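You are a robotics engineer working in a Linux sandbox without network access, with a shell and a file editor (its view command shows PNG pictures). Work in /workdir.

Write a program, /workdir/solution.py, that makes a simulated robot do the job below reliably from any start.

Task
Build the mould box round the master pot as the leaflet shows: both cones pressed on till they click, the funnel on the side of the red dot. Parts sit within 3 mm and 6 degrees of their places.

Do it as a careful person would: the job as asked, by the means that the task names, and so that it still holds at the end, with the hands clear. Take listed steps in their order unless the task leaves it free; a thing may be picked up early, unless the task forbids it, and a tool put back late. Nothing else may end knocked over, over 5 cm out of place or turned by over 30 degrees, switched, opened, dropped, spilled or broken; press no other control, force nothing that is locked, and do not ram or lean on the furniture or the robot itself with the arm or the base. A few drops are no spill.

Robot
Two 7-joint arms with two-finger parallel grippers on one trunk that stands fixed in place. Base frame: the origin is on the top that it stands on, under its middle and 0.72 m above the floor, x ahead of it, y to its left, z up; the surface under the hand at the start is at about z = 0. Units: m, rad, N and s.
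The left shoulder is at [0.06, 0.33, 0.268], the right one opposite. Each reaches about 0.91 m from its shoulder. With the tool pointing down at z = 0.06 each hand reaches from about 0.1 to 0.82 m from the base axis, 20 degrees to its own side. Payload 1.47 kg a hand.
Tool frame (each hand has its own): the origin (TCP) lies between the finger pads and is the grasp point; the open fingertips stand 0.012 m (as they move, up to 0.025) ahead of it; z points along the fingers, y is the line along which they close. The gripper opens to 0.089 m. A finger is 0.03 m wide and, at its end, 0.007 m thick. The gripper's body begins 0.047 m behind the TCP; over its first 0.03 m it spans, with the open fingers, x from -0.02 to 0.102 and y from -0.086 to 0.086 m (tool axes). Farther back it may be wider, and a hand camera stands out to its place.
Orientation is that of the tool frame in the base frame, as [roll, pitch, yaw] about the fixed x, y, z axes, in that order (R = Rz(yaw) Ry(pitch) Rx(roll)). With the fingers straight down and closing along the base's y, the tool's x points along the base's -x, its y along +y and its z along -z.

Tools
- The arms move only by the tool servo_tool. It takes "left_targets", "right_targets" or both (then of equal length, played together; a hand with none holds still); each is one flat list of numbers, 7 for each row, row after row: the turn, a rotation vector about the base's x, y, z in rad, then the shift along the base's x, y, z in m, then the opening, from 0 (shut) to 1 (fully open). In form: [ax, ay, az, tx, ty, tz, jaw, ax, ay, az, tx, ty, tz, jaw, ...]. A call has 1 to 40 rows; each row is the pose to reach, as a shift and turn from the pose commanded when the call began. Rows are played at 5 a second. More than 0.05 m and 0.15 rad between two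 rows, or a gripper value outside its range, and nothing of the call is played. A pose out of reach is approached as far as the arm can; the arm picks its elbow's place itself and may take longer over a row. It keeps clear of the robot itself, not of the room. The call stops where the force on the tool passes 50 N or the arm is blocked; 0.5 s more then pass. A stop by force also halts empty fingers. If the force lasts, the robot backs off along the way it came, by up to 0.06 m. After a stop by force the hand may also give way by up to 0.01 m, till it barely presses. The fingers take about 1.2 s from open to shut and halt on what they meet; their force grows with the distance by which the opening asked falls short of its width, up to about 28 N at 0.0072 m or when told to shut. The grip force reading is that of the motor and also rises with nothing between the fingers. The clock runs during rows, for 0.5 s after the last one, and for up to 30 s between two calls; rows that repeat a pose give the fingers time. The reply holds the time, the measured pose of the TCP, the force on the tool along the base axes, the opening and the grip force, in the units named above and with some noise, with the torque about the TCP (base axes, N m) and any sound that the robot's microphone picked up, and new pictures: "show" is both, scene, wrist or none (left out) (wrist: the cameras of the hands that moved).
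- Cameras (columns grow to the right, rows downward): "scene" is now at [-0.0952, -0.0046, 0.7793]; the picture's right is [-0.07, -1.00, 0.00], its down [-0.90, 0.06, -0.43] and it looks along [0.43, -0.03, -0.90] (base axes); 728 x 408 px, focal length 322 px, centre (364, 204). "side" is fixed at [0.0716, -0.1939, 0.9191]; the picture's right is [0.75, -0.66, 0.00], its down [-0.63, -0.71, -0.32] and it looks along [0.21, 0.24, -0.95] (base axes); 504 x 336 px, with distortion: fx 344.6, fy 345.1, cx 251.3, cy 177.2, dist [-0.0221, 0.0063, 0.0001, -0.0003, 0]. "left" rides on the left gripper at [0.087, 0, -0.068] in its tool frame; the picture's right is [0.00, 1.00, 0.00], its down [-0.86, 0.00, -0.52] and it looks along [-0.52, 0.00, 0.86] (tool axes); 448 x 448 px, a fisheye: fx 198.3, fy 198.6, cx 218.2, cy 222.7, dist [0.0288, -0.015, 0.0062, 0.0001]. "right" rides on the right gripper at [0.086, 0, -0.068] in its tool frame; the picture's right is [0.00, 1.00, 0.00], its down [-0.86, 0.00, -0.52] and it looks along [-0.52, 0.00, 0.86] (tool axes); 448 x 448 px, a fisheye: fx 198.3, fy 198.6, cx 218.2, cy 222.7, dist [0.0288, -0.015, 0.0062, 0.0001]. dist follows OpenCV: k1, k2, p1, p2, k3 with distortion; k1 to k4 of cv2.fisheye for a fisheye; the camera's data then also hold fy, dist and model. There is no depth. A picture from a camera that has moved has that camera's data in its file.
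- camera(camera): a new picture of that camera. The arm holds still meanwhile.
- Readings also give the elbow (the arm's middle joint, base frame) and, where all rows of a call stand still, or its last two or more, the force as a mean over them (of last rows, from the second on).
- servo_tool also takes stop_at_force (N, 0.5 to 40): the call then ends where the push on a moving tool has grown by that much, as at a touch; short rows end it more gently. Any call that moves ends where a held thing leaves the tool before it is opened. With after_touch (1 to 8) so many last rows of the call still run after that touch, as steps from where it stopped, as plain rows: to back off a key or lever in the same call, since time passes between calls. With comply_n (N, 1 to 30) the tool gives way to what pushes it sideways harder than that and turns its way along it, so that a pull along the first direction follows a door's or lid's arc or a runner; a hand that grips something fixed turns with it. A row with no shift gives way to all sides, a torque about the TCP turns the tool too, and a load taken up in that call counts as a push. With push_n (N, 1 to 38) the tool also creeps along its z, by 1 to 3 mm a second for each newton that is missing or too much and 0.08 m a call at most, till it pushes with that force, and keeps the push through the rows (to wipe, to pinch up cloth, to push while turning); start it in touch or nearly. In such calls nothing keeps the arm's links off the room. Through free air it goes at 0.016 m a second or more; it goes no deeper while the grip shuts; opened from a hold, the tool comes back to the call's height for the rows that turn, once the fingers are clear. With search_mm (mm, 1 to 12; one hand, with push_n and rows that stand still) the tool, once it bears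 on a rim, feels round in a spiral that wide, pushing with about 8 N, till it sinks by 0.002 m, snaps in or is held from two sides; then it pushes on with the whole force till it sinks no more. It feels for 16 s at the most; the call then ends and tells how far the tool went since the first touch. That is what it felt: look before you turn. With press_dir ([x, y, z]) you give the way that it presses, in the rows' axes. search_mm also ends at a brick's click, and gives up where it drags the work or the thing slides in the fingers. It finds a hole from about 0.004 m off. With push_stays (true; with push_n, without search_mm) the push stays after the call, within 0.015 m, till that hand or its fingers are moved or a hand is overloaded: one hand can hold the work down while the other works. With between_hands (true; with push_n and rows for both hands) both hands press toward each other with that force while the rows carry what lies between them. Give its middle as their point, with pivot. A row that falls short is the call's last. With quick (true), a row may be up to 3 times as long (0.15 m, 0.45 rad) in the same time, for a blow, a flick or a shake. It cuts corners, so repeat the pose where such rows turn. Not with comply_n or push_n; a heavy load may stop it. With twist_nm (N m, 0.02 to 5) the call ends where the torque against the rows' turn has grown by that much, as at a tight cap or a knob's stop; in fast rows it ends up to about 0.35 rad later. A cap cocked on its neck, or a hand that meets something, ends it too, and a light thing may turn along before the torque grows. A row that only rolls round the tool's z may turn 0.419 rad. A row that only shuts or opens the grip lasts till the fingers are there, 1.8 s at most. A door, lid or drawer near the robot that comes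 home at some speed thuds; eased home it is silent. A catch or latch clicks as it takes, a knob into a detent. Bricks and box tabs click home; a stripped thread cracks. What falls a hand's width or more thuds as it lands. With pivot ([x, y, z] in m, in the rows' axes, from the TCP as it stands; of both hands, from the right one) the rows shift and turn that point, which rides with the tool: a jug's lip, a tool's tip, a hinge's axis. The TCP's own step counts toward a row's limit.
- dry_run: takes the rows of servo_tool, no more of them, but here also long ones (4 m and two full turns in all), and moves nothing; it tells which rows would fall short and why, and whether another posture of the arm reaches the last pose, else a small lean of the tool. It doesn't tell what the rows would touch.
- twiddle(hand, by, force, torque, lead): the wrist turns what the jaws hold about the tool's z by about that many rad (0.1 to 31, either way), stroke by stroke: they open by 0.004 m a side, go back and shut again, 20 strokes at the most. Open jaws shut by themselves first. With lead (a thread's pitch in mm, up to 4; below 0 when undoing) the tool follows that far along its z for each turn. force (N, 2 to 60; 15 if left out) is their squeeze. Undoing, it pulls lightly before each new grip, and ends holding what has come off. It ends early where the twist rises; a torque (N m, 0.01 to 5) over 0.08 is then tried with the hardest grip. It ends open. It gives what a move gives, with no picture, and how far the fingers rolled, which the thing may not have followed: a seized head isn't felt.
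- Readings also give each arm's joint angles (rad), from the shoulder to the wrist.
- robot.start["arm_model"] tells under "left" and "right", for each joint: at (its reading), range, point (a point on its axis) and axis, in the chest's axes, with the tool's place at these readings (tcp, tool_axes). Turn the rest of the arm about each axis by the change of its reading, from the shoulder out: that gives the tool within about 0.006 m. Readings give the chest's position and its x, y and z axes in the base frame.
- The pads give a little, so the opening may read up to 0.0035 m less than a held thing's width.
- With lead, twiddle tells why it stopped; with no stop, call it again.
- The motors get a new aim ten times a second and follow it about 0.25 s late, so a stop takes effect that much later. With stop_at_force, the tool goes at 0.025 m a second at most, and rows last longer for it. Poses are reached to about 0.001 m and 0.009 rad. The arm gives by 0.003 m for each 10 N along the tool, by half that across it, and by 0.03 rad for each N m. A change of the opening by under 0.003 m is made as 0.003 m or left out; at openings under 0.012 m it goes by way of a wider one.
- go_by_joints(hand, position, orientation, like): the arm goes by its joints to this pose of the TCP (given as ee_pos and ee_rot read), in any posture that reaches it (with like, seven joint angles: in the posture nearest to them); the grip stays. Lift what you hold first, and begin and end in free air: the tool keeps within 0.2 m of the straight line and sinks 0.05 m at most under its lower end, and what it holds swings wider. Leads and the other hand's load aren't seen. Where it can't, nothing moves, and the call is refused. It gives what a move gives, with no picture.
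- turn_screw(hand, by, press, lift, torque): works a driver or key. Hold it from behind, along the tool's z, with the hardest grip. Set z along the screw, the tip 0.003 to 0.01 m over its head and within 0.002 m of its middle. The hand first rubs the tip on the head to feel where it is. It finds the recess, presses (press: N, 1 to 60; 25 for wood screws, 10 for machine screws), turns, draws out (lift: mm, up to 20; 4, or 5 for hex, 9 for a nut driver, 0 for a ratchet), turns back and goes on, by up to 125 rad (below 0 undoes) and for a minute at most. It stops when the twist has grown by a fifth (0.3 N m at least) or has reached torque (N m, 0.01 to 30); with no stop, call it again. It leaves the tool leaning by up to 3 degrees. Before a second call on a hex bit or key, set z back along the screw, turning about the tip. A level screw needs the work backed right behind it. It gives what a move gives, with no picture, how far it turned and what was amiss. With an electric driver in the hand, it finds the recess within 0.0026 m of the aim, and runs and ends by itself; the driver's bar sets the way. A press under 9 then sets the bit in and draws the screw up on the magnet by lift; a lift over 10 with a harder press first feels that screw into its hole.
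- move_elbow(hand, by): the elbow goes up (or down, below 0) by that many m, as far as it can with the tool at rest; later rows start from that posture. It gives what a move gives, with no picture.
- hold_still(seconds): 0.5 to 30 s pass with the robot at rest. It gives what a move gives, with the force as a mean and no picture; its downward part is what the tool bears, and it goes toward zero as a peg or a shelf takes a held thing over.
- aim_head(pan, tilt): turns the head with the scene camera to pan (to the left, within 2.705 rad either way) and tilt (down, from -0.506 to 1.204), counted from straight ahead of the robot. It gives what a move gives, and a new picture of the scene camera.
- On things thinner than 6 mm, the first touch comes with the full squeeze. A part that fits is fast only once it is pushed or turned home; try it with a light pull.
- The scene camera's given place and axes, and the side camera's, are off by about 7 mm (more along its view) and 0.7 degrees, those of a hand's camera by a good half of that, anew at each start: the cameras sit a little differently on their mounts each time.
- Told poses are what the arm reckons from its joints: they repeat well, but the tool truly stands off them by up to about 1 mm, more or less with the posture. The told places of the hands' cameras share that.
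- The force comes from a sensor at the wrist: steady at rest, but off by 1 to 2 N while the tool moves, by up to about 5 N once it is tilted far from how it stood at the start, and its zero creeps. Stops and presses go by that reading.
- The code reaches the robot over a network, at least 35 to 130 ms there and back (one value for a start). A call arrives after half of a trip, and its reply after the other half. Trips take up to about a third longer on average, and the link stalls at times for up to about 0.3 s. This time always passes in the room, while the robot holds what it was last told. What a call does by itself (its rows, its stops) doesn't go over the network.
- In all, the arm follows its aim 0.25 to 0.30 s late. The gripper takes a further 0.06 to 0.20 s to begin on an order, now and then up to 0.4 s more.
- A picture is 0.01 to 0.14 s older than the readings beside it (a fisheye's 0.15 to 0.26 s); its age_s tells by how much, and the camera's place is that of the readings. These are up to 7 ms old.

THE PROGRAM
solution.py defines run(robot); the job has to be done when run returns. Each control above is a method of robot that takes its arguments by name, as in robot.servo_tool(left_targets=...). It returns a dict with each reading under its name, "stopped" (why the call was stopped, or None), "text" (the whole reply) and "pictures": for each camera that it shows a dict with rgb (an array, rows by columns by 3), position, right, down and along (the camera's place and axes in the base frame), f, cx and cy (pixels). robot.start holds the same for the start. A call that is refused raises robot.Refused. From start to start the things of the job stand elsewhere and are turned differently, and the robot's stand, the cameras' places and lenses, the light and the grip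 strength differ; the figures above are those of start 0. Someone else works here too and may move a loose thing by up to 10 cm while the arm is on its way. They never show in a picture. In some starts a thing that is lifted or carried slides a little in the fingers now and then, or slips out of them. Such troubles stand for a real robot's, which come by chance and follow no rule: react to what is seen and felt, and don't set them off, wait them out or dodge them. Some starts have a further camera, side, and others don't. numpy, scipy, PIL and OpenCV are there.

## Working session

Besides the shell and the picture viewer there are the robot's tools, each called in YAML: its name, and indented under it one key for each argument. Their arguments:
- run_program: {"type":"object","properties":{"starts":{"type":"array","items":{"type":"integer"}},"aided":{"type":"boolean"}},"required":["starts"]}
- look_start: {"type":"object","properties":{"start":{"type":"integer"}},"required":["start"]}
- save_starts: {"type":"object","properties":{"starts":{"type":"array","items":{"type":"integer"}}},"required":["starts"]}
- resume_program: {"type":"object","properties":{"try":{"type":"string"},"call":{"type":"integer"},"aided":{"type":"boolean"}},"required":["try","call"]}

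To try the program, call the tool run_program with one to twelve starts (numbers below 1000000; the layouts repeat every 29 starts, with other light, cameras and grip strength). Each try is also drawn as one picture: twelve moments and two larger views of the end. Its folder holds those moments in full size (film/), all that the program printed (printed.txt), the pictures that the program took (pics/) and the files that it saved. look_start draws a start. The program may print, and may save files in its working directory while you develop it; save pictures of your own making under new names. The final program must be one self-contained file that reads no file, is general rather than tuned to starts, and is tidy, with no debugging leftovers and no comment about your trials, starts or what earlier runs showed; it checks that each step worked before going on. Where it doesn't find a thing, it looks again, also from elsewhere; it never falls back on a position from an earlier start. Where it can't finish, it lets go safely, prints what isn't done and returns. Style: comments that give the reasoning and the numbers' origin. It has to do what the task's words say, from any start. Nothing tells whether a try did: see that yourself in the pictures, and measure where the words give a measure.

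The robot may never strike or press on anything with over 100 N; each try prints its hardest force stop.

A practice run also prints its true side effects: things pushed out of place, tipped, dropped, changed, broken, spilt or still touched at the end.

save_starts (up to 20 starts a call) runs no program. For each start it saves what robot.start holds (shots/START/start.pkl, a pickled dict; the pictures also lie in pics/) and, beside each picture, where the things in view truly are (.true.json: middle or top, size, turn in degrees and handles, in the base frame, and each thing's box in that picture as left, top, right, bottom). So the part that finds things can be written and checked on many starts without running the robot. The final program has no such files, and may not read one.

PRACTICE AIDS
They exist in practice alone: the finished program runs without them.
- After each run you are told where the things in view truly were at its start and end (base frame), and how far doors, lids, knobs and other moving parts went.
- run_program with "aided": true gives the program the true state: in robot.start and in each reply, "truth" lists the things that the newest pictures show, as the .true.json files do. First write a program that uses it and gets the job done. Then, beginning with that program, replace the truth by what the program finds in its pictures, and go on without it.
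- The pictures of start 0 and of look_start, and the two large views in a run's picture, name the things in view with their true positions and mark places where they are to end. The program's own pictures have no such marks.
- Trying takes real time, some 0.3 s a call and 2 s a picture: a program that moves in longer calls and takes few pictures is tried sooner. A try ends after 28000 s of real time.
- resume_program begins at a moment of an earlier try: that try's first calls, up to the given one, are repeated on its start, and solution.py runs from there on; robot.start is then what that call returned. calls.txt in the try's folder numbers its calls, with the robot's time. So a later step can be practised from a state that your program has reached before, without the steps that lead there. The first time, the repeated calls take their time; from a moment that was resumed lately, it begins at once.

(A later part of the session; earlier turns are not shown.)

```bash
cd /workdir && cut -c1-250 runs/044_start114/log.txt | head -150
```

```text
[5 12s] scene [306.  92.   0.] yaw-90.0 lean0.0 [297.8 309.8   0. ] yaw-91.1 lean0.0 [464.8 177.9   0. ] yaw-2.5 lean0.0
[18 31s] calibrated left 3 [287.2  99.8   0. ] yaw-89.5 lean0.0 [-7.8 -2.8  7.9 -6.4 -1.  -1.2 -2.1 -5.9 -4.5] 0.90
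[20 38s] park left [-0.108 -0.613  0.077  2.293  0.044  1.461 -0.047]
[34 61s] calibrated right 3 [286.6 100.2   0. ] yaw-90.2 lean0.0 [-0.2  4.6 -3.4  1.8  2.4  5.  -4.1 -2.9 -3.2] 0.91
[34 61s] rack [288.7 314.8   0. ] yaw-89.5 lean0.0 0.57
[34 61s] map BRIDGE[ 86 -68] l0 y-96 g1 e[ 0 -3  0] | CONE[179  28] l95 y101 g1 e[ 0 -1  0] | CONE[182 104] l95 y-71 g1 e[-1  1  0] | HOLDER[ 260 -169] l0 y180 g1 | FUNNEL[ 484 -112] l0 y122 g0 | POT[116  93] l0 y3 g1 e[-2  0  0] | PIN[236 -92] l90 y
[34 61s] CHECKPOINT prepared real 56s
[34 61s] ===== the first cone
[38 67s]    fit sure: x [-0.  -0.  -0.  -0.  -0.   1.5] swell -0.1 merit 0.89 n 37
[38 67s] map POT[117  93] l0 y1 g1 e[-1  0  0] | CONE[178  28] l95 y99 g1 e[-1 -1  0] | CONE[182 103] l95 y-71 g2 e[-1  0  0] ; all: BCCFHPP
[38 67s]    18 picks
[40 67s] plan right pick [186  92  27] h-71 t-5 open 31 place [295  87  56] h120 t66 refused 0
[43 74s]    fit found: x [ 0.3  0.8 -0.  -0.  -0.   2.6] swell -0.2 merit 0.74 n 37
[43 74s]    fit sure: x [ 0.  -0.1 -0.   0.   0.  -4.5] swell -0.2 merit 0.75 n 38
[45 79s] TROUBLE the fingers touched something on the way to it
[48 83s] map CONE[178  29] l95 y101 g2 e[-1  0  0] | CONE[182 104] l95 y-71 g1 e[-1  1  0] ; all: BCCFHPP
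[52 88s]    fit sure: x [-0.  0. -0.  0.  0. -4.] swell -0.2 merit 0.77 n 37
[52 88s] map POT[117  93] l0 y4 g1 e[-1  0  0] | BRIDGE[ 88 -39] l0 y84 g1 e[ 2 26  0] ; all: BCCFHPP
[65 108s]    tumbled: [0.36 0.34 0.58 0.52 0.5  0.45] [179 113   9] h109 t-85
[65 108s]    fit tumbled: x [ 0.1 -0.1  1.  -0.5 -0.3  1.3] swell -0.3 merit 0.88 n 145
[65 108s] map CONE[182 104] l95 y-71 g2 e[-1  1  1] ; all: BCCFHPP
[65 108s]    18 picks
[67 108s] plan right pick [186  93  27] h-71 t-5 open 23 place [294  88  56] h120 t66 refused 0
[70 118s]    fit found: x [ 0.5 -0.9 -0.  -0.  -0.  -0.1] swell -0.3 merit 0.82 n 37
[77 128s] gripped 14.3 of 15; off [ 0.9 -0.1  4.3] F [0.5 0.2 0.9]
[78 129s]    route vias 1 rows 45 top 0.078
[80 133s]    reply: stopped in row 14 (right hand): the held thing left the tool; the commanded pose is now the measured one {}
[80 133s] TROUBLE it slipped
[83 138s] map CONE[178  29] l95 y101 g2 e[-9 -2  0] | POT[117  93] l0 y3 g1 e[0 0 0] | CONE[232  92] l95 y0 g0 | BRIDGE[ 84 -65] l0 y-96 g1 e[-2  0  0] | CONE[167  43] l95 y-163 g0 | HOLDER[ 262 -170] l0 y180 g1 ; all: BCCCFHPP
[87 144s] map CONE[167  38] l95 y42 g1 e[0 0 0] | PIN[237 -92] l90 y85 g1 e[ 0 -1  0] | HOLDER[ 261 -170] l0 y180 g1 ; all: BCCFHPP
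[91 149s]    fit sure: x [  0.   0.  -0.   0.   0. -22.] swell -0.1 merit 0.80 n 98
[91 149s]    fit sure: x [-0.  -0.1 -0.  -0.  -0.  30.8] swell -0.4 merit 0.89 n 27
[91 149s]    fit sure: x [  0.  -0.  -0.   0.  -0. -10.] swell -0.2 merit 0.89 n 32
[91 149s] map POT[118  93] l0 y-0 g2 e[1 0 0] | BRIDGE[ 86 -64] l0 y-96 g1 e[0 1 0] | FUNNEL[ 487 -108] l0 y153 g0 | CONE[167  38] l95 y44 g1 e[0 0 0] | PIN[237 -91] l90 y84 g1 e[0 0 0] ; all: BCCFHPP
[103 164s]    tumbled: [0.22 0.36 0.25 0.28 0.17 0.14 0.33 0.4 ] [160  32  10] h-136 t-85
[103 164s]    fit tumbled: x [-0.   0.2  1.5  5.2 -6.  -4.6] swell -0.4 merit 0.65 n 124
[103 164s] map CONE[167  38] l95 y44 g2 e[0 0 2] ; all: BCCFHPP
[103 164s]    0 picks
[103 164s] no plan: refused 0
[103 164s]    192 picks
[105 164s] plan right pick [164  40  27] h-30 t0 open 38 place [337 -78  26] h-30 t0 refused 0
[108 177s]    fit found: x [ 0.4 -0.3 -0.   0.  -0.   0.2] swell -0.2 merit 0.86 n 30
[108 177s]    fit sure: x [-0.2  0.  -0.   0.   0.  -1.3] swell -0.3 merit 0.85 n 23
[115 187s] gripped 22.0 of 22; off [ 0.1 -0.3 -0.2] F [-0.2  0.4 -0.1]
[116 188s]    route vias 0 rows 10 top 0.068
[119 194s] put down [-0.2  0.4  1.4]
[124 199s] map CONE[187  31] l95 y106 g2 e[0 0 0] | BRIDGE[ 84 -63] l0 y-97 g1 e[-2  2  0] | FUNNEL[ 488 -103] l0 y-155 g0 | CONE[341 -78] l95 y14 g1 e[0 1 0] | HOLDER[ 262 -169] l0 y180 g1 ; all: BCCFHPP
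[124 199s]    18 picks
[124 199s] unwind right [-0.356 -0.119  1.107  2.555  0.182  0.656  1.648]
[126 206s] park right [-0.103 -0.614  0.068  2.295  0.045  1.461 -0.052]
[130 211s] plan right pick [183  42  27] h106 t-5 open 31 place [295  87  56] h120 t66 refused 0
[133 219s]    fit found: x [-0.  -0.7 -0.   0.   0.   3.4] swell -0.2 merit 0.87 n 37
[135 223s] TROUBLE the fingers touched something on the way to it
[138 227s] map BRIDGE[ 85 -65] l0 y-96 g1 e[-1  0  0] | FUNNEL[ 486 -110] l0 y144 g0 | CONE[187  30] l95 y107 g1 e[ 0 -1  0] | HOLDER[ 260 -170] l0 y179 g1 ; all: BCCFHPP
[142 232s]    fit sure: x [-0.   0.  -0.  -0.  -0.  -4.3] swell -0.1 merit 0.75 n 36
[142 232s] map FUNNEL[ 486 -108] l0 y152 g0 | CONE[187  31] l95 y107 g1 e[0 0 0] | PIN[237 -91] l90 y85 g1 e[0 0 0] ; all: BCCFHPP
[154 248s]    tumbled: [0.45 0.44 0.43 0.55 0.5  0.5 ] [190  21   9] h-73 t-85
[154 248s]    fit tumbled: x [-0.   0.   0.7 -1.6 -0.7 -2.6] swell -0.3 merit 0.84 n 147
[154 248s] map CONE[187  31] l95 y107 g2 e[0 0 1] ; all: BCCFHPP
[154 248s]    14 picks
[156 248s] plan right pick [183  42  27] h107 t-5 open 31 place [294  87  56] h120 t66 refused 0
[159 260s]    fit found: x [-0.3  0.2 -0.   0.   0.   3.8] swell -0.3 merit 0.82 n 37
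[161 264s] TROUBLE the fingers touched something on the way to it
[164 268s] map BRIDGE[ 87 -48] l0 y83 g1 e[ 1 17  0] | FUNNEL[ 484 -108] l0 y144 g0 | CONE[186  30] l95 y107 g1 e[-1 -1  0] | HOLDER[ 259 -169] l0 y180 g1 ; all: BCCFHPP
[168 273s]    fit sure: x [ 0.   0.  -0.  -0.  -0.  -5.4] swell -0.1 merit 0.75 n 36
[168 273s] map FUNNEL[ 486 -108] l0 y152 g0 | CONE[187  31] l95 y107 g1 e[0 0 0] | PIN[237 -91] l90 y84 g1 e[0 0 0] ; all: BCCFHPP
[180 289s]    tumbled: [0.46 0.48 0.54 0.44] [190  21  10] h-73 t-85
[180 289s]    fit tumbled: x [ 0.   0.2  1.4 -1.8 -0.5  0.4] swell -0.3 merit 0.84 n 147
[180 289s] map CONE[187  31] l95 y107 g2 e[0 0 2] ; all: BCCFHPP
[180 289s]    14 picks
[180 289s] unwind right [ 0.023 -0.323  1.271  2.517  0.447  0.777  1.114]
[182 298s] park right [-0.031 -0.614  0.023  2.297  0.012  1.457 -0.014]
[186 306s] plan right pick [183  42  27] h107 t-5 open 31 place [294  88  56] h120 t66 refused 0
[189 314s]    fit found: x [-0.4  0.4 -0.   0.   0.   0.5] swell -0.3 merit 0.81 n 37
[191 318s] TROUBLE the fingers touched something on the way to it
[194 322s] map BRIDGE[ 87 -49] l0 y83 g1 e[ 1 16  0] | FUNNEL[ 485 -109] l0 y144 g0 | CONE[187  30] l95 y107 g1 e[ 0 -1  0] | HOLDER[ 260 -170] l0 y179 g1 ; all: BCCFHPP
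[198 327s]    fit sure: x [ 0.   0.  -0.  -0.  -0.  -2.7] swell -0.1 merit 0.85 n 36
[198 327s] map FUNNEL[ 486 -108] l0 y153 g0 | CONE[187  31] l95 y106 g1 e[0 0 0] | PIN[238 -91] l90 y85 g1 e[1 0 0] ; all: BCCFHPP
[210 343s]    tumbled: [0.45 0.48 0.43 0.53] [190  21   9] h-73 t-85
[210 343s]    fit tumbled: x [-0.1  0.1  1.1  0.2  0.2  1.2] swell -0.3 merit 0.86 n 147
[210 343s] map CONE[187  31] l95 y107 g2 e[0 0 1] ; all: BCCFHPP
[210 343s]    18 picks
[212 343s] plan right pick [183  42  27] h107 t-5 open 31 place [294  88  56] h120 t66 refused 0
[215 354s]    fit found: x [-0.3  0.4 -0.   0.   0.  -1.4] swell -0.2 merit 0.79 n 37
[217 359s] TROUBLE the fingers touched something on the way to it
[220 363s] map BRIDGE[ 86 -51] l0 y-97 g1 e[ 0 14  0] | FUNNEL[ 487 -111] l0 y144 g0 | CONE[186  30] l95 y107 g1 e[-1 -1  0] | HOLDER[ 260 -172] l0 y179 g1 ; all: BCCFHPP
[224 368s]    fit sure: x [-0.  -0.  -0.  -0.  -0.   4.4] swell -0.1 merit 0.84 n 36
[224 368s] map FUNNEL[ 485 -107] l0 y152 g0 | CONE[187  31] l95 y107 g1 e[0 0 0] ; all: BCCFHPP
[236 383s]    tumbled: [0.44 0.44 0.45 0.57] [189  21   9] h-73 t-85
[236 383s]    fit tumbled: x [-0.   0.1  1.2 -0.6 -0.1  0.7] swell -0.2 merit 0.89 n 147
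[236 383s] map CONE[187  31] l95 y107 g2 e[0 0 2] ; all: BCCFHPP
[236 383s]    18 picks
[236 383s] unwind right [ 0.044 -0.304  1.25   2.519  0.419  0.77   1.133]
[238 393s] park right [-0.024 -0.616  0.016  2.299  0.012  1.457 -0.01 ]
[242 398s] plan right pick [183  42  27] h107 t-5 open 31 place [294  88  56] h120 t66 refused 0
[245 406s]    fit found: x [-0.5  0.6 -0.   0.   0.  -1.3] swell -0.3 merit 0.84 n 37
[247 411s] TROUBLE the fingers touched something on the way to it
[250 415s] map BRIDGE[ 88 -44] l0 y-97 g1 e[ 2 21  0] | FUNNEL[ 486 -110] l0 y144 g0 | CONE[187  30] l95 y108 g1 e[ 0 -1  0] | HOLDER[ 260 -170] l0 y-180 g1 ; all: BCCFHPP
[254 420s]    fit sure: x [-0.  -0.  -0.  -0.  -0.   3.4] swell -0.1 merit 0.80 n 36
[254 420s] map FUNNEL[ 486 -108] l0 y152 g0 | CONE[186  31] l95 y107 g1 e[-1  0  0] | PIN[237 -91] l90 y84 g1 e[0 0 0] ; all: BCCFHPP
[266 435s]    tumbled: [0.46 0.44 0.55 0.46] [189  21   9] h-73 t-85
[266 435s]    fit tumbled: x [ 0.1  0.1  1.1 -0.7 -0.4 -1.5] swell -0.3 merit 0.80 n 147
[266 435s] map CONE[186  31] l95 y107 g2 e[-1  0  1] ; all: BCCFHPP
[266 435s]    18 picks
[268 435s] plan right pick [183  42  27] h107 t-5 open 31 place [294  88  56] h120 t66 refused 0
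[271 447s]    fit found: x [-0.2 -0.  -0.   0.   0.   0.1] swell -0.3 merit 0.85 n 37
[273 452s] TROUBLE the fingers touched something on the way to it
[276 456s] map BRIDGE[ 87 -49] l0 y-97 g1 e[ 1 16  0] | FUNNEL[ 484 -108] l0 y145 g0 | CONE[186  30] l95 y107 g1 e[-1 -1  0] | HOLDER[ 260 -170] l0 y179 g1 ; all: BCCFHPP
[280 460s]    fit sure: x [-0.  -0.  -0.  -0.  -0.   3.7] swell -0.1 merit 0.85 n 36
[280 460s] map FUNNEL[ 486 -108] l0 y152 g0 | CONE[187  31] l95 y106 g1 e[0 0 0] | PIN[237 -91] l90 y85 g1 e[0 0 0] ; all: BCCFHPP
[292 476s]    tumbled: [0.42 0.43 0.53 0.46] [189  21   9] h-74 t-85
[292 476s]    fit tumbled: x [ 0.   0.   0.7 -3.5 -0.9  0.8] swell -0.2 merit 0.82 n 147
[292 476s] map CONE[187  31] l95 y106 g2 e[0 0 1] ; all: BCCFHPP
[292 476s]    18 picks
[292 476s] unwind right [ 0.04  -0.318  1.251  2.522  0.449  0.771  1.114]
[294 486s] park right [-0.024 -0.614  0.021  2.297  0.007  1.456 -0.007]
[298 491s] plan right pick [183  42  27] h106 t-5 open 31 place [294  87  56] h120 t66 refused 0
[301 499s]    fit found: x [-0.2  0.1 -0.   0.   0.   1.4] swell -0.3 merit 0.84 n 37
[303 504s] TROUBLE the fingers touched something on the way to it
[306 508s] map BRIDGE[ 87 -48] l0 y84 g1 e[ 1 17  0] | FUNNEL[ 486 -109] l0 y144 g0 | CONE[186  30] l95 y107 g1 e[-1 -1  0] | HOLDER[ 260 -170] l0 y180 g1 ; all: BCCFHPP
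[310 513s]    fit sure: x [-0.  0. -0. -0. -0.  7.] swell -0.1 merit 0.74 n 36
[310 513s] map FUNNEL[ 487 -108] l0 y153 g0 | CONE[187  31] l95 y107 g1 e[0 0 0] ; all: BCCFHPP
[322 528s]    tumbled: [0.43 0.36 0.44 0.51 0.51 0.44 0.44 0.54] [189  21   9] h-73 t-85
[322 528s]    fit tumbled: x [-0.1 -0.   1.  -2.3 -0.5  1.9] swell -0.3 merit 0.80 n 147
[322 528s] map CONE[187  31] l95 y107 g2 e[0 0 1] ; all: BCCFHPP
[322 528s]    18 picks
[324 528s] plan right pick [183  42  27] h107 t-5 open 31 place [294  88  56] h120 t66 refused 0
[327 541s]    fit found: x [-0.4  0.2 -0.   0.   0.  -0.7] swell -0.3 merit 0.81 n 37
[329 546s] TROUBLE the fingers touched something on the way to it
[332 550s] map BRIDGE[ 87 -49] l0 y83 g1 e[ 1 16  0] | FUNNEL[ 485 -109] l0 y144 g0 | CONE[186  30] l95 y107 g1 e[-1 -1  0] | HOLDER[ 261 -170] l0 y180 g1 ; all: BCCFHPP
[336 554s]    fit sure: x [ 0.  0. -0. -0. -0. -5.] swell -0.1 merit 0.77 n 36
[336 554s] map FUNNEL[ 486 -108] l0 y152 g0 | CONE[187  31] l95 y107 g1 e[0 0 0] | PIN[237 -91] l90 y84 g1 e[0 0 0] ; all: BCCFHPP
[348 570s]    tumbled: [0.45 0.41 0.54 0.49 0.55 0.44] [189  21   9] h-73 t-85
[348 570s]    fit tumbled: x [-0.1  0.1  0.7 -2.1 -0.6 -0.1] swell -0.2 merit 0.83 n 147
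[348 570s] map CONE[187  31] l95 y107 g2 e[0 0 1] ; all: BCCFHPP
[348 570s]    18 picks
[348 570s] unwind right [ 0.037 -0.323  1.255  2.52   0.45   0.775  1.11 ]
[350 580s] park right [-0.03  -0.616  0.019  2.299  0.012  1.456 -0.012]
[354 587s] plan right pick [183  42  27] h107 t-5 open 31 place [294  87  56] h120 t66 refused 0
[357 595s]    fit found: x [-0.1 -0.1 -0.   0.   0.  -0.9] swell -0.3 merit 0.88 n 37
[359 600s] TROUBLE the fingers touched something on the way to it
[362 604s] map BRIDGE[ 87 -45] l0 y84 g1 e[ 1 20  0] | FUNNEL[ 485 -109] l0 y145 g0 | CONE[186  30] l95 y107 g1 e[-1 -1  0] | HOLDER[ 260 -170] l0 y179 g1 ; all: BCCFHPP
[364 610s] park right [ 0.003 -0.607 -0.005  2.288  0.     1.464 -0.005]
[365 614s] SPENT {'servo_tool': 337, 'n_servo_tool': 195, 'go_by_joints': 36, 'n_go_by_joints': 16, 'camera': 83, 'n_camera': 73, 'dry_run': 61, 'n_dry_run': 81} cpu 78 real 606
```

View /workdir/runs/044_start114/film.png

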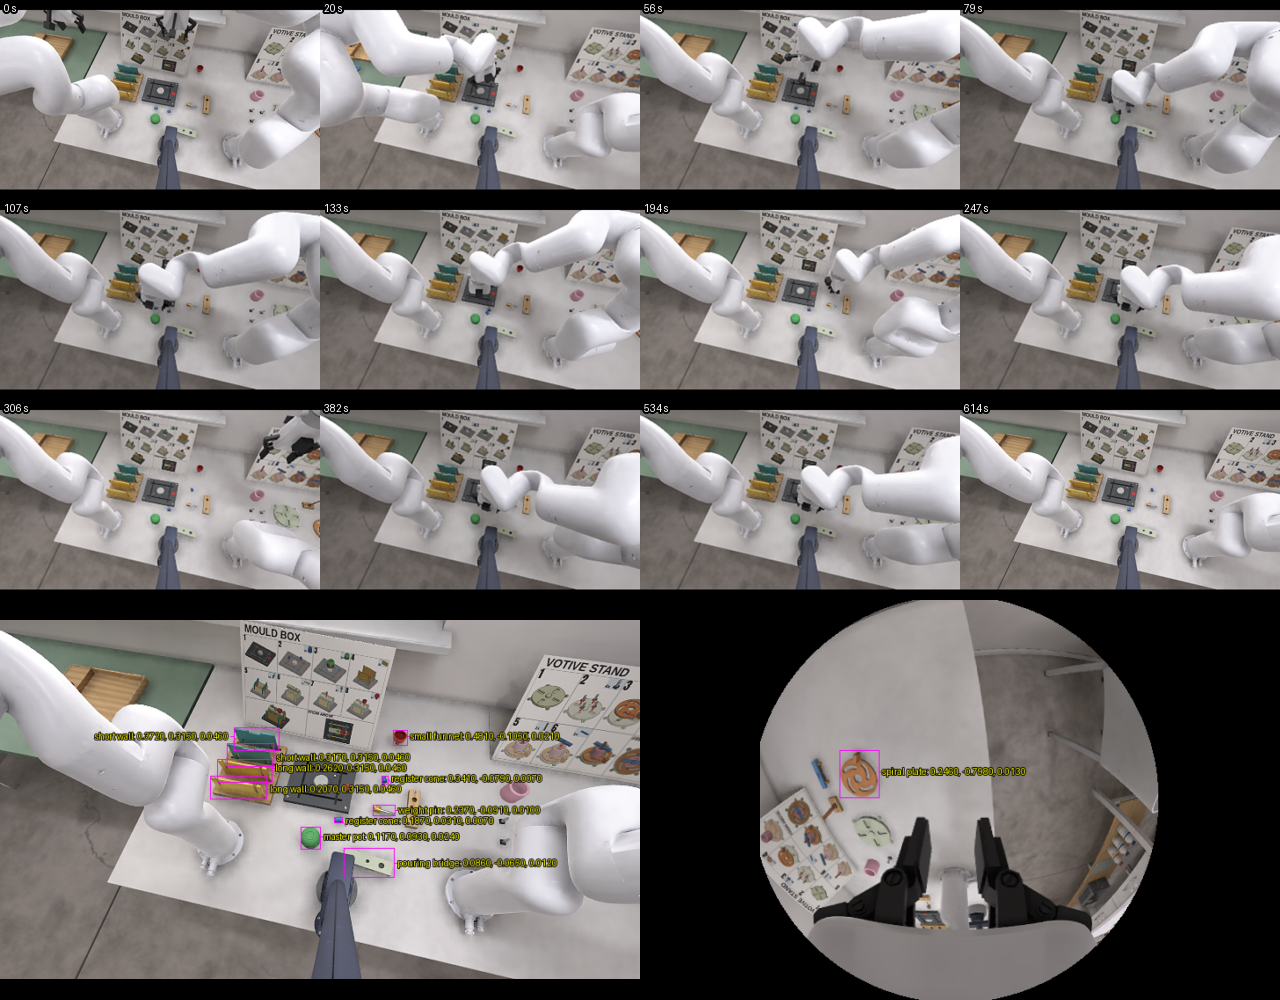

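```bash
cd /workdir && ls runs/044_start114; sed -n '40,48p;66,82p;130,138p;158,163p' runs/044_start114/calls.txt | cut -c1-400
```

```text
calls.txt
film
film.png
fit_0043_000_found.jpg
fit_0065_001_tumbled.jpg
fit_0065_002_tumbled.jpg
fit_0065_003_tumbled.jpg
fit_0065_004_tumbled.jpg
fit_0070_005_found.jpg
fit_0103_006_tumbled.jpg
fit_0103_007_tumbled.jpg
fit_0103_008_tumbled.jpg
fit_0103_009_tumbled.jpg
fit_0108_010_found.jpg
fit_0133_011_found.jpg
fit_0154_012_tumbled.jpg
fit_0154_013_tumbled.jpg
fit_0154_014_tumbled.jpg
fit_0154_015_tumbled.jpg
fit_0159_016_found.jpg
fit_0180_017_tumbled.jpg
fit_0180_018_tumbled.jpg
fit_0180_019_tumbled.jpg
fit_0180_020_tumbled.jpg
fit_0189_021_found.jpg
fit_0210_022_tumbled.jpg
fit_0210_023_tumbled.jpg
fit_0210_024_tumbled.jpg
fit_0210_025_tumbled.jpg
fit_0215_026_found.jpg
fit_0236_027_tumbled.jpg
fit_0236_028_tumbled.jpg
fit_0236_029_tumbled.jpg
fit_0236_030_tumbled.jpg
fit_0245_031_found.jpg
fit_0266_032_tumbled.jpg
fit_0266_033_tumbled.jpg
fit_0266_034_tumbled.jpg
fit_0266_035_tumbled.jpg
fit_0271_036_found.jpg
fit_0292_037_tumbled.jpg
fit_0292_038_tumbled.jpg
fit_0292_039_tumbled.jpg
fit_0292_040_tumbled.jpg
fit_0301_041_found.jpg
fit_0322_042_tumbled.jpg
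fit_0322_043_tumbled.jpg
fit_0322_044_tumbled.jpg
fit_0322_045_tumbled.jpg
fit_0327_046_found.jpg
fit_0348_047_tumbled.jpg
fit_0348_048_tumbled.jpg
fit_0348_049_tumbled.jpg
fit_0348_050_tumbled.jpg
fit_0357_051_found.jpg
log.txt
looks.pkl
pics
printed.txt
solution.py
state_prepared.pkl
40 69.8 s dry_run
41 73.5 s servo_tool
42 74.4 s servo_tool
43 74.5 s camera
44 75.7 s servo_tool
45 78.7 s servo_tool
46 81.8 s servo_tool
47 82.7 s servo_tool
48 82.8 s camera
66 112.6 s dry_run
67 112.8 s dry_run
68 117.5 s servo_tool
69 118.4 s servo_tool
70 118.5 s camera
71 119.5 s servo_tool
72 122.6 s servo_tool
73 123.5 s servo_tool
74 124.4 s servo_tool
75 125.3 s servo_tool
76 126.4 s servo_tool
77 127.9 s servo_tool
78 129.2 s servo_tool
79 129.8 s dry_run
80 133.2 s servo_tool
81 137.3 s servo_tool
82 138.2 s servo_tool
130 211.8 s dry_run
131 217.7 s servo_tool
132 218.6 s servo_tool
133 218.8 s camera
134 219.9 s servo_tool
135 223.3 s servo_tool
136 226.4 s servo_tool
137 227.3 s servo_tool
138 227.4 s camera
158 259.6 s servo_tool
159 259.8 s camera
160 260.9 s servo_tool
161 264.3 s servo_tool
162 267.4 s servo_tool
163 268.3 s servo_tool
```

```bash
cd /workdir && cat src/c_arm.py src/c_bench.py
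```

```text
# --------------------------------------------------------------------------- the arms

class Trouble(Exception):
    """Something did not go as planned; the message says what."""


# A picture with nothing usable in it can leave the sums without data: that is trouble too.
MISHAPS = (Trouble, ArithmeticError, IndexError, ValueError, cv2.error)


class Link:
    """The robot and its latest readings."""

    def __init__(self, robot):
        self.robot, self.readings = robot, dict(robot.start)
        self.clicked = False        # a cone was heard to snap on, and not to pop off since

    def call(self, control, **arguments):
        try:
            reply = getattr(self.robot, control)(**arguments)
        except self.robot.Refused as refusal:
            raise Trouble(f"{control} was refused ({refusal})") from refusal
        if control != "dry_run":
            self.readings.update(reply)
        heard = str(reply.get("heard"))
        self.clicked = "snap" in heard or self.clicked and "pop" not in heard
        trace_call(self, control, arguments, reply)  #DBG
        return reply

    def picture(self, camera):
        return self.call("camera", camera=camera)["pictures"][camera]


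ROW_SHIFT, ROW_TURN, MOST_ROWS = 0.04, 0.125, 40     # a row may make 0.05 m and 0.15 rad at most
HAND_CAMERA = frame((0.0865, 0, -0.068), (0, -31.1 * DEG, 0)) @ spot(yaw=np.pi / 2)     # as described
# From the arm model: shoulder to elbow to wrist, the angle of the forearm's axis to that line,
# and the way on from the wrist, first across the tool's z and then along it, to the TCP.
UPPER_ARM, FOREARM, FOREARM_CRANK, WRIST_LINK, WRIST_BEHIND = 0.298, 0.351, 12.7 * DEG, 0.076, 0.247
# The forearm from the wrist back, with y along the wrist's hinge: first its fork, then its tube.
FOREARM_BOXES = np.array([((-45, -90, -130), (45, 90, 45)), ((-50, -50, -350), (50, 50, -130))]) * MM
GRIPPER_CORNERS = np.array([(0, 40, -15), (0, -40, -15), (55, 0, -75)]) * MM     # fingers and camera

# A held part: its pose in the tool frame, and the fingers' opening when they took it.
Load = namedtuple("Load", "shape held width")


def line(start, end, shift=ROW_SHIFT, turn=ROW_TURN):
    """Poses from just after `start` to `end`, a row apart."""
    count = max(1, int(np.ceil((apart(start, end) / (shift, turn)).max())))
    return [between(start, end, (k + 1) / count) for k in range(count)]


class Arm:
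    """One arm, moved by absolute poses, with its fingers and its camera."""

    def __init__(self, link, name):
        self.link, self.name = link, name
        self.side = 1 if name == "left" else -1
        self.shoulder = np.array([0.06, 0.33 * self.side, 0.268])
        # Parked, the arm points outward: above everything on the table, out of the scene
        # camera's way, and with its elbow and its shoulder's housing turned from the work.
        self.park = tool_pose((-0.03, 0.84 * self.side, 0.34), 1.75 * self.side)
        self.ready = tool_pose((0.36, 0.33 * self.side, 0.33), 0)       # straight ahead of the shoulder
        self.mount = HAND_CAMERA
        self.jaw = 1.0
        self.aim = None         # the pose last commanded, unless a stop has replaced it
        self.load = None

    def reading(self, key):
        return np.array(self.link.readings[f"{self.name}_{key}"], float)

    @property
    def pose(self):
        return frame(self.reading("ee_pos"), Rotation.from_euler("xyz", self.reading("ee_rot")).as_rotvec())

    @property
    def opening(self):
        return float(self.reading("opening"))

    @property
    def wrist_joints(self):
        """Twist, bend and roll, counted as `posture` counts them; the right arm mirrors the left."""
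        return self.reading("joint angles")[4:] * (-self.side, 1, self.side)

    @property
    def is_pressing(self):
        return self.aim is not None and apart(self.aim, self.pose)[0] > 2 * MM

    def rows(self, base, path):
        """The servo's flat list; turns beyond half a turn carry on without a jump."""
        rows, last = [], np.zeros(3)
        for pose in path:
            turn = turn_between(base, pose)
            last = min(turn, turn - 2 * np.pi * unit(turn), key=lambda choice: norm(choice - last))
            rows += [*last, *(pose[:3, 3] - base[:3, 3]), self.jaw]
        return {f"{self.name}_targets": [float(number) for number in rows]}

    def play(self, path, **options):
        """Follow poses that are a row apart; returns why it stopped, if it did.

        No call turns as far as half a turn, where a rotation vector would jump.
        """
        base = self.pose
        if self.is_pressing:
            # Rows count from the commanded pose, which lies deeper while the tool presses.
            base, path = self.aim, line(self.aim, path[0]) + path[1:]
        while path:
            count = sum(1 for _ in itertools.takewhile(lambda pose: apart(base, pose)[1] < 2.8, path[:MOST_ROWS]))
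            reply = self.link.call("servo_tool", **self.rows(base, path[:count]), **options)
            base, path = path[count - 1], path[count:]
            stopped = reply["stopped"] or ("out of reach" if "out of reach" in reply["text"] else None)
            self.aim = None if stopped else base
            # The thinnest part is 6 mm thick: half of that tells that it is gone or has swung round.
            if self.load and (abs(self.opening - self.load.width) > 3 * MM or "left the tool" in str(stopped)):
                raise Trouble("it slipped")
            if stopped:
                return stopped
        return None

    def follow(self, path):
        """Move through free air, where any stop is a mishap."""
        stopped = self.play(path)
        if apart(self.pose, path[-1])[0] > (0.003 if stopped else 0.01):
            raise Trouble(f"the {self.name} arm did not get there ({stopped})")

    def move(self, target, shift=ROW_SHIFT):
        self.follow(line(self.pose, target, shift))

    def settle(self, target):
        """Friction leaves the arm up to a millimetre off, as its readings show: make that up."""
        for _ in range(3):
            if (apart(self.pose, target) < (0.3 * MM, 0.003)).all():
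                break
            self.move(target)

    def feel(self, target, force, shift=3 * MM):
        """Move slowly till the target or a touch; tells whether it touched."""
        return bool(self.play(line(self.pose, target, shift), stop_at_force=force))

    def grip(self, opening):
        """Open or shut.  Pressure is taken off first, or the freed tool would spring ahead."""
        if self.is_pressing:
            self.play([self.pose] * 2)
        self.jaw = float(np.clip(opening / FULL_OPENING, 0, 1))
        self.play([self.pose] * 2)

    def look(self):
        """A picture from this hand; it waits a moment, as pictures are up to 0.26 s old."""
        self.play([self.pose])
        trace_look(self)  #DBG
        return View(self.link.picture(self.name), self.pose, self.mount, self.opening)

    def reaches(self, *legs):
        """Ask the robot whether it could follow some paths in turn from where it stands."""
        stride = sum(map(len, legs)) // (MOST_ROWS - len(legs)) + 1
        path = [pose for leg in legs for pose in leg[::-stride][::-1]]
        try:
            return "every row is in reach" in self.link.call("dry_run", **self.rows(self.pose, path))["text"]
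        except Trouble:
            return False

    def is_wound_up(self):
        """Whether the servo has let the elbow sink aside or flipped the wrist."""
        upper_twist, (twist, bend, _) = self.reading("joint angles")[2], self.wrist_joints
        return abs(upper_twist) > 1.1 or abs(twist - self.posture(self.pose)[1]) > 1.2 or bend < 0.1

    def is_near(self, pose):
        return apart(self.pose, pose)[0] < 0.02

    def go_plainly(self, pose):
        """Go by the joints to a pose with the fingers down, into the posture with the elbow straight up.

        The servo would share such a wide swing between two joints, and so twist the elbow aside.
        """
        self.aim = None
        self.link.call("go_by_joints", hand=self.name, position=pose[:3, 3].tolist(),
                       orientation=Rotation.from_matrix(pose[:3, :3]).as_euler("xyz").tolist(),
                       like=[-self.side * float(self.polar(pose)[1]), -0.2, 0, 1.9, 0, 1.4, 0])
        if not self.is_near(pose):
            raise Trouble(f"the {self.name} arm was stopped on its way")

    def polar(self, tool):
        """A tool pose as radius and bearing from the shoulder, height, roll, and two leans.

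        The roll is the heading less the bearing.  It is about what the last joint has to
        give, so a move that changes it evenly never winds that joint past its stop.
        """
        offset, heading = tool[:3, 3] - self.shoulder, azimuth(upright(tool)[:3, 0])
        return np.array([norm(offset[:2]), azimuth(offset), tool[2, 3], wrap(heading - azimuth(offset)),
                         *carry(spot(yaw=-heading), lean_turn(tool))[:2]])

    def swing(self, start, end):
        """Poses a row apart on an arc round the shoulder, flattened toward the room's wall."""
        first, last = self.polar(start), self.polar(end)
        if apart(start, self.pose)[1] < 1e-6:       # near half a turn, only the joint tells which way round
            joint = self.wrist_joints[2]
            first[3] = joint + wrap(first[3] - joint)
        poses = []
        for radius, bearing, height, roll, *lean in np.linspace(first, last, 60):
            position = self.shoulder * (1, 1, 0) + radius * level(bearing) + UP * height
            position[0] = min(position[0], max(start[0, 3], end[0, 3], 0.42))
            poses.append(spot(*position, bearing + roll) @ frame(turn=(*lean, 0)) @ FINGERS_DOWN)
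        rows = np.cumsum([0] + [(apart(*pair) / (ROW_SHIFT, ROW_TURN)).max() for pair in zip(poses, poses[1:])])
        marks = np.interp(np.linspace(0, rows[-1], int(rows[-1]) + 2)[1:], rows, np.arange(60))
        return [between(poses[int(mark)], poses[min(int(mark) + 1, 59)], mark % 1) for mark in marks]

    def posture(self, tool, sunk=False):
        """The arm with its elbow up: the wrist's place from the shoulder, and the last three joints.

        Left to the servo, the elbow is `sunk` to where the tool leans, which spares the wrist its twist.
        """
        fingers = tool[:3, 2]
        up = -fingers if sunk else UP
        wrist = last_joint = carry(tool, -UP * WRIST_BEHIND) - self.shoulder
        for _ in range(3):
            reach, out = norm(wrist), unit(wrist)
            cosine = (reach ** 2 + FOREARM ** 2 - UPPER_ARM ** 2) / (2 * reach * FOREARM)
            dip = np.arccos(np.clip(cosine, -1, 1)) + FOREARM_CRANK
            forearm = out * np.cos(dip) - unit(up - (up @ out) * out) * np.sin(dip)
            wrist = last_joint - WRIST_LINK * unit(forearm - (forearm @ fingers) * fingers)
        hinge, elbow = unit(np.cross(forearm, fingers)), unit(np.cross(up, out))
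        twist = np.arctan2(np.cross(elbow, hinge) @ forearm, elbow @ hinge)
        return wrist, twist, np.arccos(np.clip(forearm @ fingers, -1, 1)), azimuth(forearm @ tool[:3, :3])

    def strain(self, tool):
        """How awkward a pose is: 0 is easy, from 3 on it is hardly reached.

        The wrist can be 0.63 m from the shoulder at most, its joints end at about 3 rad, and it
        flips when straight.  The robot keeps a wrist 0.2 m from the axes of both pedestals, a
        gripper 0.11 m, and both of them 0.1 m from the trunk's.
        """
        wrist, twist, bend, roll = self.posture(tool)
        own, other = self.shoulder[:2], self.shoulder[:2] * (1, -1)
        hand, joint = carry(tool, GRIPPER_CORNERS)[:, :2], carry(tool, -UP * WRIST_BEHIND)[:2]
        excess = [(norm(wrist) - 0.59) / 0.015, (abs(twist) - 1.6) / 0.3, (abs(roll) - 2.2) / 0.4,
                  (0.45 - bend) / 0.15, (bend - 2.1) / 0.15,
                  (0.25 - norm(joint - own)) / 0.016, (0.26 - norm(own + wrist[:2] - other)) / 0.02,
                  (0.135 - min(norm(hand - own).min(), norm(hand - other).min())) / 0.008,
                  (0.115 - norm(hand).min()) / 0.01, (0.15 - norm(joint)) / 0.015]
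        return np.maximum(excess, 0).sum()


# --------------------------------------------------------------------------- the map

# How well a loose thing is known: as a patch of colour, by a fit, or by a fit from above.
# From the side, a lying cone can have the outline of a standing one.
GLIMPSED, FITTED, SURE = range(3)


class Loose:
    """A loose thing as last seen."""

    def __init__(self, shape, pose, grade=GLIMPSED):
        self.shape, self.pose, self.grade = shape, pose, grade

    @property
    def centre(self):
        return carry(self.pose, colour_centre(self.shape))


KIT = {LONG_WALL: 2, SHORT_WALL: 2, POT: 1, BRIDGE: 1, FUNNEL: 1, CONE: 2, PIN: 1, HOLDER: 1}
# Things that show a part's colour too, if only as a fringe.
ALIKE = {PIN: (RACK, LONG_WALL), HOLDER: (RACK, LONG_WALL, PIN), BRIDGE: (POT, *WALLS),
         LONG_WALL: (PIN,), SHORT_WALL: (POT,)}
# Pads and fingers are steered by close measurement and may pass nearer than the rest.
LEEWAY = np.array([5, 5, 3, 3] + [0] * 9) * MM
LEAST_ROOM = 5.5 * MM   # the map's error of 2 to 3 mm, and about half the pitch of an obstacle's points
SILL = 0.37             # the room's wall is 0.42 m behind the plate's middle; its sill juts out


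class Bench:
    """What is known of the table: the fixed things, the parts built in, the loose things."""

    def __init__(self):
        self.plate = self.rack = self.leaflet = None
        self.built = {}         # by step: (shape, its pose in the plate's frame)
        self.loose = []
        self.tumbled = set()    # the shapes of which one may lie in any way at all

    def on_plate(self):
        """What stands on the plate, in its frame."""
        return [(BOSS, np.eye(4)), *((PEG, peg) for peg in PEGS), *self.built.values()]

    @property
    def braced(self):
        """The long walls can lean in their grooves till a short one is slotted across them."""
        return any(shape is SHORT_WALL for shape, _ in self.built.values())

    def things(self, without=None):
        """Everything as (shape, pose)."""
        things = [(COLUMN, spot(x, y)) for x, y in ((0, 0), (0.06, 0.33), (0.06, -0.33))]
        if self.plate is not None:
            things += [(PLATE, self.plate), *((shape, self.plate @ seat) for shape, seat in self.on_plate())]
        if self.rack is not None:
            things.append((RACK, self.rack))
        if self.leaflet is not None:
            things.append((LEAFLET, self.leaflet @ LEAFLET_SHEET))
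        return things + [(thing.shape, thing.pose) for thing in self.loose if thing is not without]

    def of(self, shape):
        return [thing for thing in self.loose if thing.shape is shape]

    def free_slots(self, shape):
        """The poses in the rack's empty slots for a wall."""
        slots = [self.rack @ slot for wall, slot in RACK_SLOTS if wall is shape]
        return [slot for slot in slots
                if all(apart(thing.pose, slot)[0] > 0.02 or thing.grade < SURE for thing in self.of(shape))]

    def gaps(self, pose, boxes, things):
        """How far each of some boxes is from the table, the room's wall and the things."""
        gaps, back = np.minimum(lowest_points(pose, boxes), AMPLE), inverse(pose)
        if self.plate is not None:
            gaps = np.minimum(gaps, self.plate[0, 3] + SILL + lowest_points(pose, boxes, level(np.pi)))
        for shape, place in things:
            if box_distances(boxes, carry(back @ place, shape.middle)).min() < shape.radius + AMPLE:
                gaps = np.minimum(gaps, clearances(inverse(place) @ pose, boxes, shape.skin))
        return gaps

    def crowding(self, tool, opening, things):
        """A cost that grows as the gripper nears things: 0 with room to spare, inf without room."""
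        room = self.gaps(tool, gripper_boxes(opening), things) + LEEWAY
        return np.inf if room.min() < LEAST_ROOM else np.maximum(1 - room / 0.014, 0).sum() * 2

    def floor_under(self, point):
        """The height of the level surface at a point: table, plate, boss or rack."""
        levels = [shape.high[2] for shape, pose in ((PLATE, self.plate), (BOSS, self.plate), (RACK, self.rack))
                  if pose is not None and (np.abs(carry(inverse(pose), point)[:2]) < shape.high[:2]).all()]
        return max(levels, default=0.0)

    def blobs(self, view, shape):
        """The patches of a part's colour that nothing well known accounts for."""
        known = [thing for thing in self.things() if thing[0] in (LEAFLET, *ALIKE.get(shape, ()))]
        known += [(other, self.plate @ seat) for other, seat in (RED_DOT, *self.built.values())
                  if other.tint == shape.tint]
        known += [(shape, thing.pose) for thing in self.of(shape) if thing.grade == SURE]
        height = carry(resting(shape, RESTS[shape][0], 0), colour_centre(shape))[2]
        blobs = view.blobs(shape.tint, height, *np.array(AREAS[shape]) * 1e-4, known)
        # Beyond these bounds lie the floor, the neighbouring kit and the side table.
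        return [blob for blob in blobs
                if abs(blob[:, 1].mean() - self.plate[1, 3]) < 0.47 and -0.03 < blob[:, 0].mean() < 0.75]

    def survey(self, view):
        """Bring the loose things up to date with a picture."""
        for shape, count in KIT.items():
            if shape in WALLS and shape not in self.tumbled:
                continue
            self.loose = [thing for thing in self.loose if not (thing.shape is shape and self.misses(view, thing))]
            for blob in sorted(self.blobs(view, shape), key=len):
                new = self.sighting(view, shape, blob)
                same = [old for old in self.of(shape)
                        if old.grade < SURE and norm(new.centre - old.centre) < max(shape.radius * 0.6, 0.014)]
                if all(new.grade >= old.grade for old in same):
                    self.loose = [thing for thing in self.loose if thing not in same] + [new]
            # With all parts of a kind accounted for, older fits and mere glimpses are mistakes.
            count -= sum(other is shape for other, _ in self.built.values())
            ranked = sorted(self.of(shape)[::-1], key=lambda thing: -thing.grade)
            if sum(thing.grade > GLIMPSED for thing in ranked) >= count:
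                self.loose = [thing for thing in self.loose if thing not in ranked[count:]]

    def sighting(self, view, shape, blob):
        """Fit a patch that is near and well inside the picture; just note any other."""
        pixels = view.pixels(blob)
        floor = self.floor_under(view.on_level(pixels.mean(0), 0.025))
        pose = resting(shape, RESTS[shape][0], main_axis(blob), floor)
        centre = carry(pose, colour_centre(shape))
        glimpse = Loose(shape, shifted(pose, view.on_level(pixels.mean(0), centre[2]) - centre))
        ring = glimpse.centre + 0.7 * shape.radius * np.array([level(k * np.pi / 4) for k in range(8)])
        if (shape in WALLS or view.bend is None or not view.shows(ring).all()
                or norm(glimpse.centre - view.eye) > 0.15 + 4 * shape.radius):
            return glimpse
        fit = identify(view, shape, blob, floor, self.round_about(shape))
        if fit.merit < POOR_FIT:
            return glimpse
        steep = unit(view.eye - glimpse.centre)[2] > np.cos(22 * DEG)
        if steep: trace_fit("sure", fit)  #DBG
        sure = steep and fit.merit > GOOD_FIT and shape not in self.tumbled
        return Loose(shape, fit.pose, SURE if sure else FITTED)

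    def round_about(self, shape):
        """Everything but the loose things that might be the very part that is being looked for."""
        doubtful = [thing.pose for thing in self.loose
                    if thing.grade == GLIMPSED or thing.shape is shape and thing.grade < SURE]
        return [thing for thing in self.things() if not any(thing[1] is pose for pose in doubtful)]

    def misses(self, view, thing):
        """Whether a close picture gives a clear sight of a thing's place, and hardly of its colour."""
        if view.bend is None or norm(thing.centre - view.eye) > 0.3:
            return False
        skin = thing.shape.skin[coloured(thing.shape, thing.shape.skin)]
        points = carry(thing.pose, 0.7 * skin[::len(skin) // 40 + 1] + 0.3 * colour_centre(thing.shape))
        clear = view.shows(points)
        for shape, pose in self.things(without=thing):
            clear &= ~shape.blocks(carry(inverse(pose), view.eye), carry(inverse(pose), points))
        return clear.mean() > 0.5 and view.sample(view.mask(thing.shape.tint), points[None, clear]).mean() < 0.15
```

```bash
cd /workdir && cat src/z_debug.py; sed -n 286,318p src/d_hands.py; cat exp/r4.py
```

```text
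# =========================================================================== development only
import os, pickle, time
NAMES = {v: k for k, v in list(globals().items()) if isinstance(v, Shape)}
DEV = dict(calls=0, truth={}, tiles=[], t0=time.time(), link=None, sheet=0)
TRUE_NAMES = {"register cone": CONE, "master pot": POT, "weight pin": PIN, "small funnel": FUNNEL,
              "pouring bridge": BRIDGE, "long wall": LONG_WALL, "short wall": SHORT_WALL}
np.set_printoptions(suppress=True, linewidth=200)


def trace(*words):
    link = DEV["link"]
    with open("log.txt", "a") as file:
        print(f"[{DEV['calls']} {link.readings['time_s'] if link else 0:.0f}s]", *words, file=file)


def show(pose):
    if pose is None:
        return "None"
    if pose[2, 2] < 0.3 and abs(pose[2, 1]) < 0.3:
        return f"{np.round(pose[:3, 3] * 1000).astype(int)} h{wrap(azimuth(pose[:3, 1]) + np.pi / 2) / DEG:.0f} t{np.arctan2(pose[2, 0], -pose[2, 2]) / DEG:.0f}"
    if abs(pose[2, 1]) >= 0.3:
        return f"{np.round(pose[:3, 3] * 1000).astype(int)} x{np.round(pose[:3, 0], 2)} z{np.round(pose[:3, 2], 2)}"
    return f"{np.round(pose[:3, 3] * 1000, 1)} yaw{azimuth(pose[:3, 0]) / DEG:.1f} lean{lean_of(pose) / DEG:.1f}"


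def trace_call(link, control, arguments, reply):
    DEV["link"] = link
    DEV["calls"] += 1
    if control == "dry_run" and "every row" not in reply["text"]:
        trace("   dry:", reply["text"][:150])
    if control != "dry_run":
        watch_forearm(link, reply)
    if "truth" in reply and reply.get("pictures"):
        DEV["truth"] = reply["truth"]
    extra = {k: v for k, v in reply.items() if not k.startswith(("left_", "right_")) and k not in
             ("stopped", "text", "time_s", "pictures", "chest position", "chest axes", "head pan, tilt", "truth", "taken")}
    extra = {k: v for k, v in extra.items() if "allow a turn" not in k and "stopped in row" not in k and " so far" not in k}
    if control in ("servo_tool", "go_by_joints", "move_elbow") and (extra or (reply["stopped"] and "as much as was asked" not in reply["stopped"])):
        trace("   reply:", reply["stopped"], extra)


def watch_forearm(link, reply):
    builder = DEV.get("builder")
    if not builder or "left_joint angles" not in reply:
        return
    things = [thing for thing in builder.bench.things() if thing[0] is not COLUMN]
    for arm in builder.arms:
        _, bend, roll = arm.wrist_joints
        forearm = arm.pose @ spot(z=-WRIST_BEHIND, yaw=roll) @ frame((-WRIST_LINK, 0, 0), (0, bend, 0))
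        gap = builder.bench.gaps(forearm, FOREARM_BOXES, things)
        if gap.min() < AMPLE:
            trace("   FOREARM", arm.name, np.round(gap * 1000), np.round(forearm[:3, 3] * 1000), arm.reading("joint angles"))


def true_of(shape, point):
    truth = DEV["truth"]
    things = truth.get("things", []) if isinstance(truth, dict) else truth
    things = [t for t in things if TRUE_NAMES.get(t["name"]) is shape]
    return min(things, key=lambda t: norm(t["centre"] - point), default=None)


def trace_view(hands, view):
    words = []
    for thing in hands.bench.loose:
        if thing.shape in WALLS and thing.grade == SURE and lean_of(thing.pose) < 0.05:
            continue
        middle = carry(thing.pose, thing.shape.middle)
        true = true_of(thing.shape, middle)
        error = f" e{np.round((middle - true['centre']) * 1000).astype(int)}" if true and thing.grade else ""
        yaw = azimuth(thing.pose[:3, 2 if lies(thing.pose) else 0]) / DEG
        words.append(f"{NAMES[thing.shape]}{np.round(middle[:2] * 1000).astype(int)} l{lean_of(thing.pose) / DEG:.0f} y{yaw:.0f} g{thing.grade}{error}")
    trace("map", " | ".join(w for w in words if w not in DEV.get("words", ())), "; all:", "".join(sorted(w[0] for w in words)))
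    DEV["words"] = words


def trace_fit(name, fit):
    trace(f"   fit {name}: x {np.round(fit.x * 1000, 1)} swell {fit.swell:.1f} merit {fit.merit:.2f} n {fit.count}")
    things = fit.layout(fit.x)
    if name in ("sure", "plate"):
        return
    for view in {id(m[0]): m[0] for m in fit.matches}.values():
        image = np.clip(view.rgb, 0, 255).astype(np.uint8)[..., ::-1]
        matches = [m for m in fit.matches if m[0] is view]
        model = np.vstack([view.pixels(carry(things[m[1]][1], m[2])) for m in matches])
        low = np.maximum(model.min(0) - 22, 0).astype(int)
        high = np.minimum(model.max(0) + 22, view.size).astype(int)
        if (high <= low).any():
            continue
        scale = 330 / max(high - low)
        image = cv2.resize(image[low[1]:high[1], low[0]:high[0]], None, fx=scale, fy=scale, interpolation=cv2.INTER_CUBIC)
        found = np.vstack([m[3][m[5]] for m in matches])
        for points, colour in ((found, (0, 255, 0)), (model, (255, 0, 255))):
            for point in np.round((points - low + 0.5) * scale - 0.5).astype(int):
                cv2.circle(image, tuple(int(v) for v in point), 1 if scale > 3 else 0, colour, -1)
        tile = np.zeros((332, 332, 3), np.uint8)
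        tile[:image.shape[0], :image.shape[1]] = image
        cv2.putText(tile, f"{DEV['calls']} {name} {fit.merit:.2f}", (3, 15), 0, 0.5, (0, 255, 255), 1)
        cv2.imwrite(f"fit_{DEV['calls']:04d}_{len(DEV['tiles']):03d}_{name}.jpg", tile, [1, 92])
        DEV["tiles"].append(name)


class _Saver(pickle.Pickler):
    def persistent_id(self, thing):
        return NAMES[thing] if isinstance(thing, Shape) else None


class _Loader(pickle.Unpickler):
    def persistent_load(self, name):
        return globals()[name]


def checkpoint(builder, name):
    bench, DEV["builder"] = builder.bench, builder
    state = dict(bench={k: v for k, v in vars(bench).items() if k != "loose"}, loose=[vars(t) for t in bench.loose],
                 arms=[{k: v for k, v in vars(arm).items() if k not in ("link", "load")} for arm in builder.arms], calls=DEV["calls"])
    with open(f"state_{name}.pkl", "wb") as file:
        _Saver(file).dump(state)
    trace(f"CHECKPOINT {name} real {time.time() - DEV['t0']:.0f}s")


def restore(builder, path):
    state = _Loader(open(path, "rb")).load()
    vars(builder.bench).update(state["bench"])
    builder.bench.loose = [Loose(**t) for t in state["loose"]]
    for arm, values in zip(builder.arms, state["arms"]):
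        vars(arm).update(values)
    DEV["calls"], DEV["link"], DEV["builder"] = state["calls"], builder.link, builder


def guarded(function):
    import traceback, collections
    spent = collections.Counter()

    class Timed:
        def __init__(self, robot):
            self.robot = robot

        def __getattr__(self, name):
            thing = getattr(self.robot, name)
            if name in ("start", "Refused"):
                return thing

            def call(**arguments):
                t = time.time()
                try:
                    return thing(**arguments)
                finally:
                    spent[name] += time.time() - t
                    spent["n_" + name] += 1
            return call

    def run(robot):
        try:
            function(Timed(robot))
            print(f"finished, real {time.time() - DEV['t0']:.0f}s")
        except Exception:
            trace("CRASH", traceback.format_exc())
            print(''.join(traceback.format_exc().splitlines(True)[-4:]))
        trace("SPENT", {k: round(v) for k, v in spent.items()}, f"cpu {time.process_time():.0f} real {time.time() - DEV['t0']:.0f}")
    return run


def trace_look(arm):
    with open("looks.pkl", "ab") as file:
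        _Saver(file).dump(dict(calls=DEV["calls"] + 1, name=arm.name, tool=arm.pose, mount=arm.mount, opening=arm.opening, load=arm.load and tuple(arm.load)))
        for _ in self.searches(shape):
            things = [thing for thing in bench.of(shape) if not is_mirage(thing)]
            if things:
                return min(things, key=rank)
        raise Trouble("it was not found")

    def examine(self, thing, seats):
        """Make sure of a thing by a look from above, and if that leaves doubt, from all sides.

        The camera comes as near as the fingers, 80 mm ahead of it, and the thing's size allow.
        """
        bench, shape = self.bench, thing.shape
        height = 0.19 if shape in WALLS else 0.13
        on_box = norm((thing.centre - bench.plate[:3, 3])[:2]) < PLATE.radius + 0.01
        if shape in bench.tumbled and on_box:
            height += max(0, *(seat[2, 3] + part.high[2] - thing.centre[2] for part, seat in bench.on_plate()))
        for more in (0, 0.03):
            if thing.grade == SURE:
                return thing
            arm = self.go_over(thing.centre, height + more)
            view, centre = self.look(arm), thing.centre
            # The look has renewed the map; a fallen part is not to be mixed up with its twin.
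            near = [other for other in bench.of(shape) if other.grade < SURE
                    or shape not in bench.tumbled and norm(other.centre - view.eye) < 0.22]
            if not near:
                raise Trouble("it is no longer where it was")
            thing = min(near, key=lambda other: norm(other.centre - centre))
            if shape in bench.tumbled and unit(view.eye - thing.centre)[2] > 0.9:
                break
        if thing.grade < SURE:
            sides = self.look_round([arm, self.other(arm)], thing.centre, height + 0.02)
            self.make_out(thing, [view, *sides], seats)
            trace_view(self, view)  #DBG
def run(robot):
    b = Builder(robot)
    restore(b, "/workdir/runs/036_start87/state_built2.pkl")
    # a pin stood up, then put away again
    thing = b.examine(b.locate(PIN), [])
    goals = [b.bench.plate @ s for s in STEPS[8].seats]
    arm = b.take(thing, goals)
    b.bring(arm, goals, 0.05)
    trace("NOW SET ASIDE")
    b.recover()
    thing = b.examine(b.locate(POT), [])
    goals = [shifted(resting(POT, 80, h), (0.40, -0.16, 0.004)) for h in HEADINGS]
    arm = b.take(thing, goals)
    b.put_down(arm, goals)
    b.link.call("hold_still", seconds=3)
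    b.bench.tumbled.add(POT)
    for t in b.bench.of(POT): t.grade = GLIMPSED
    trace("NOW RECOVER")
    b.complete(2)
    b.withdraw()
    print(b.missing)
run = guarded(run)
```

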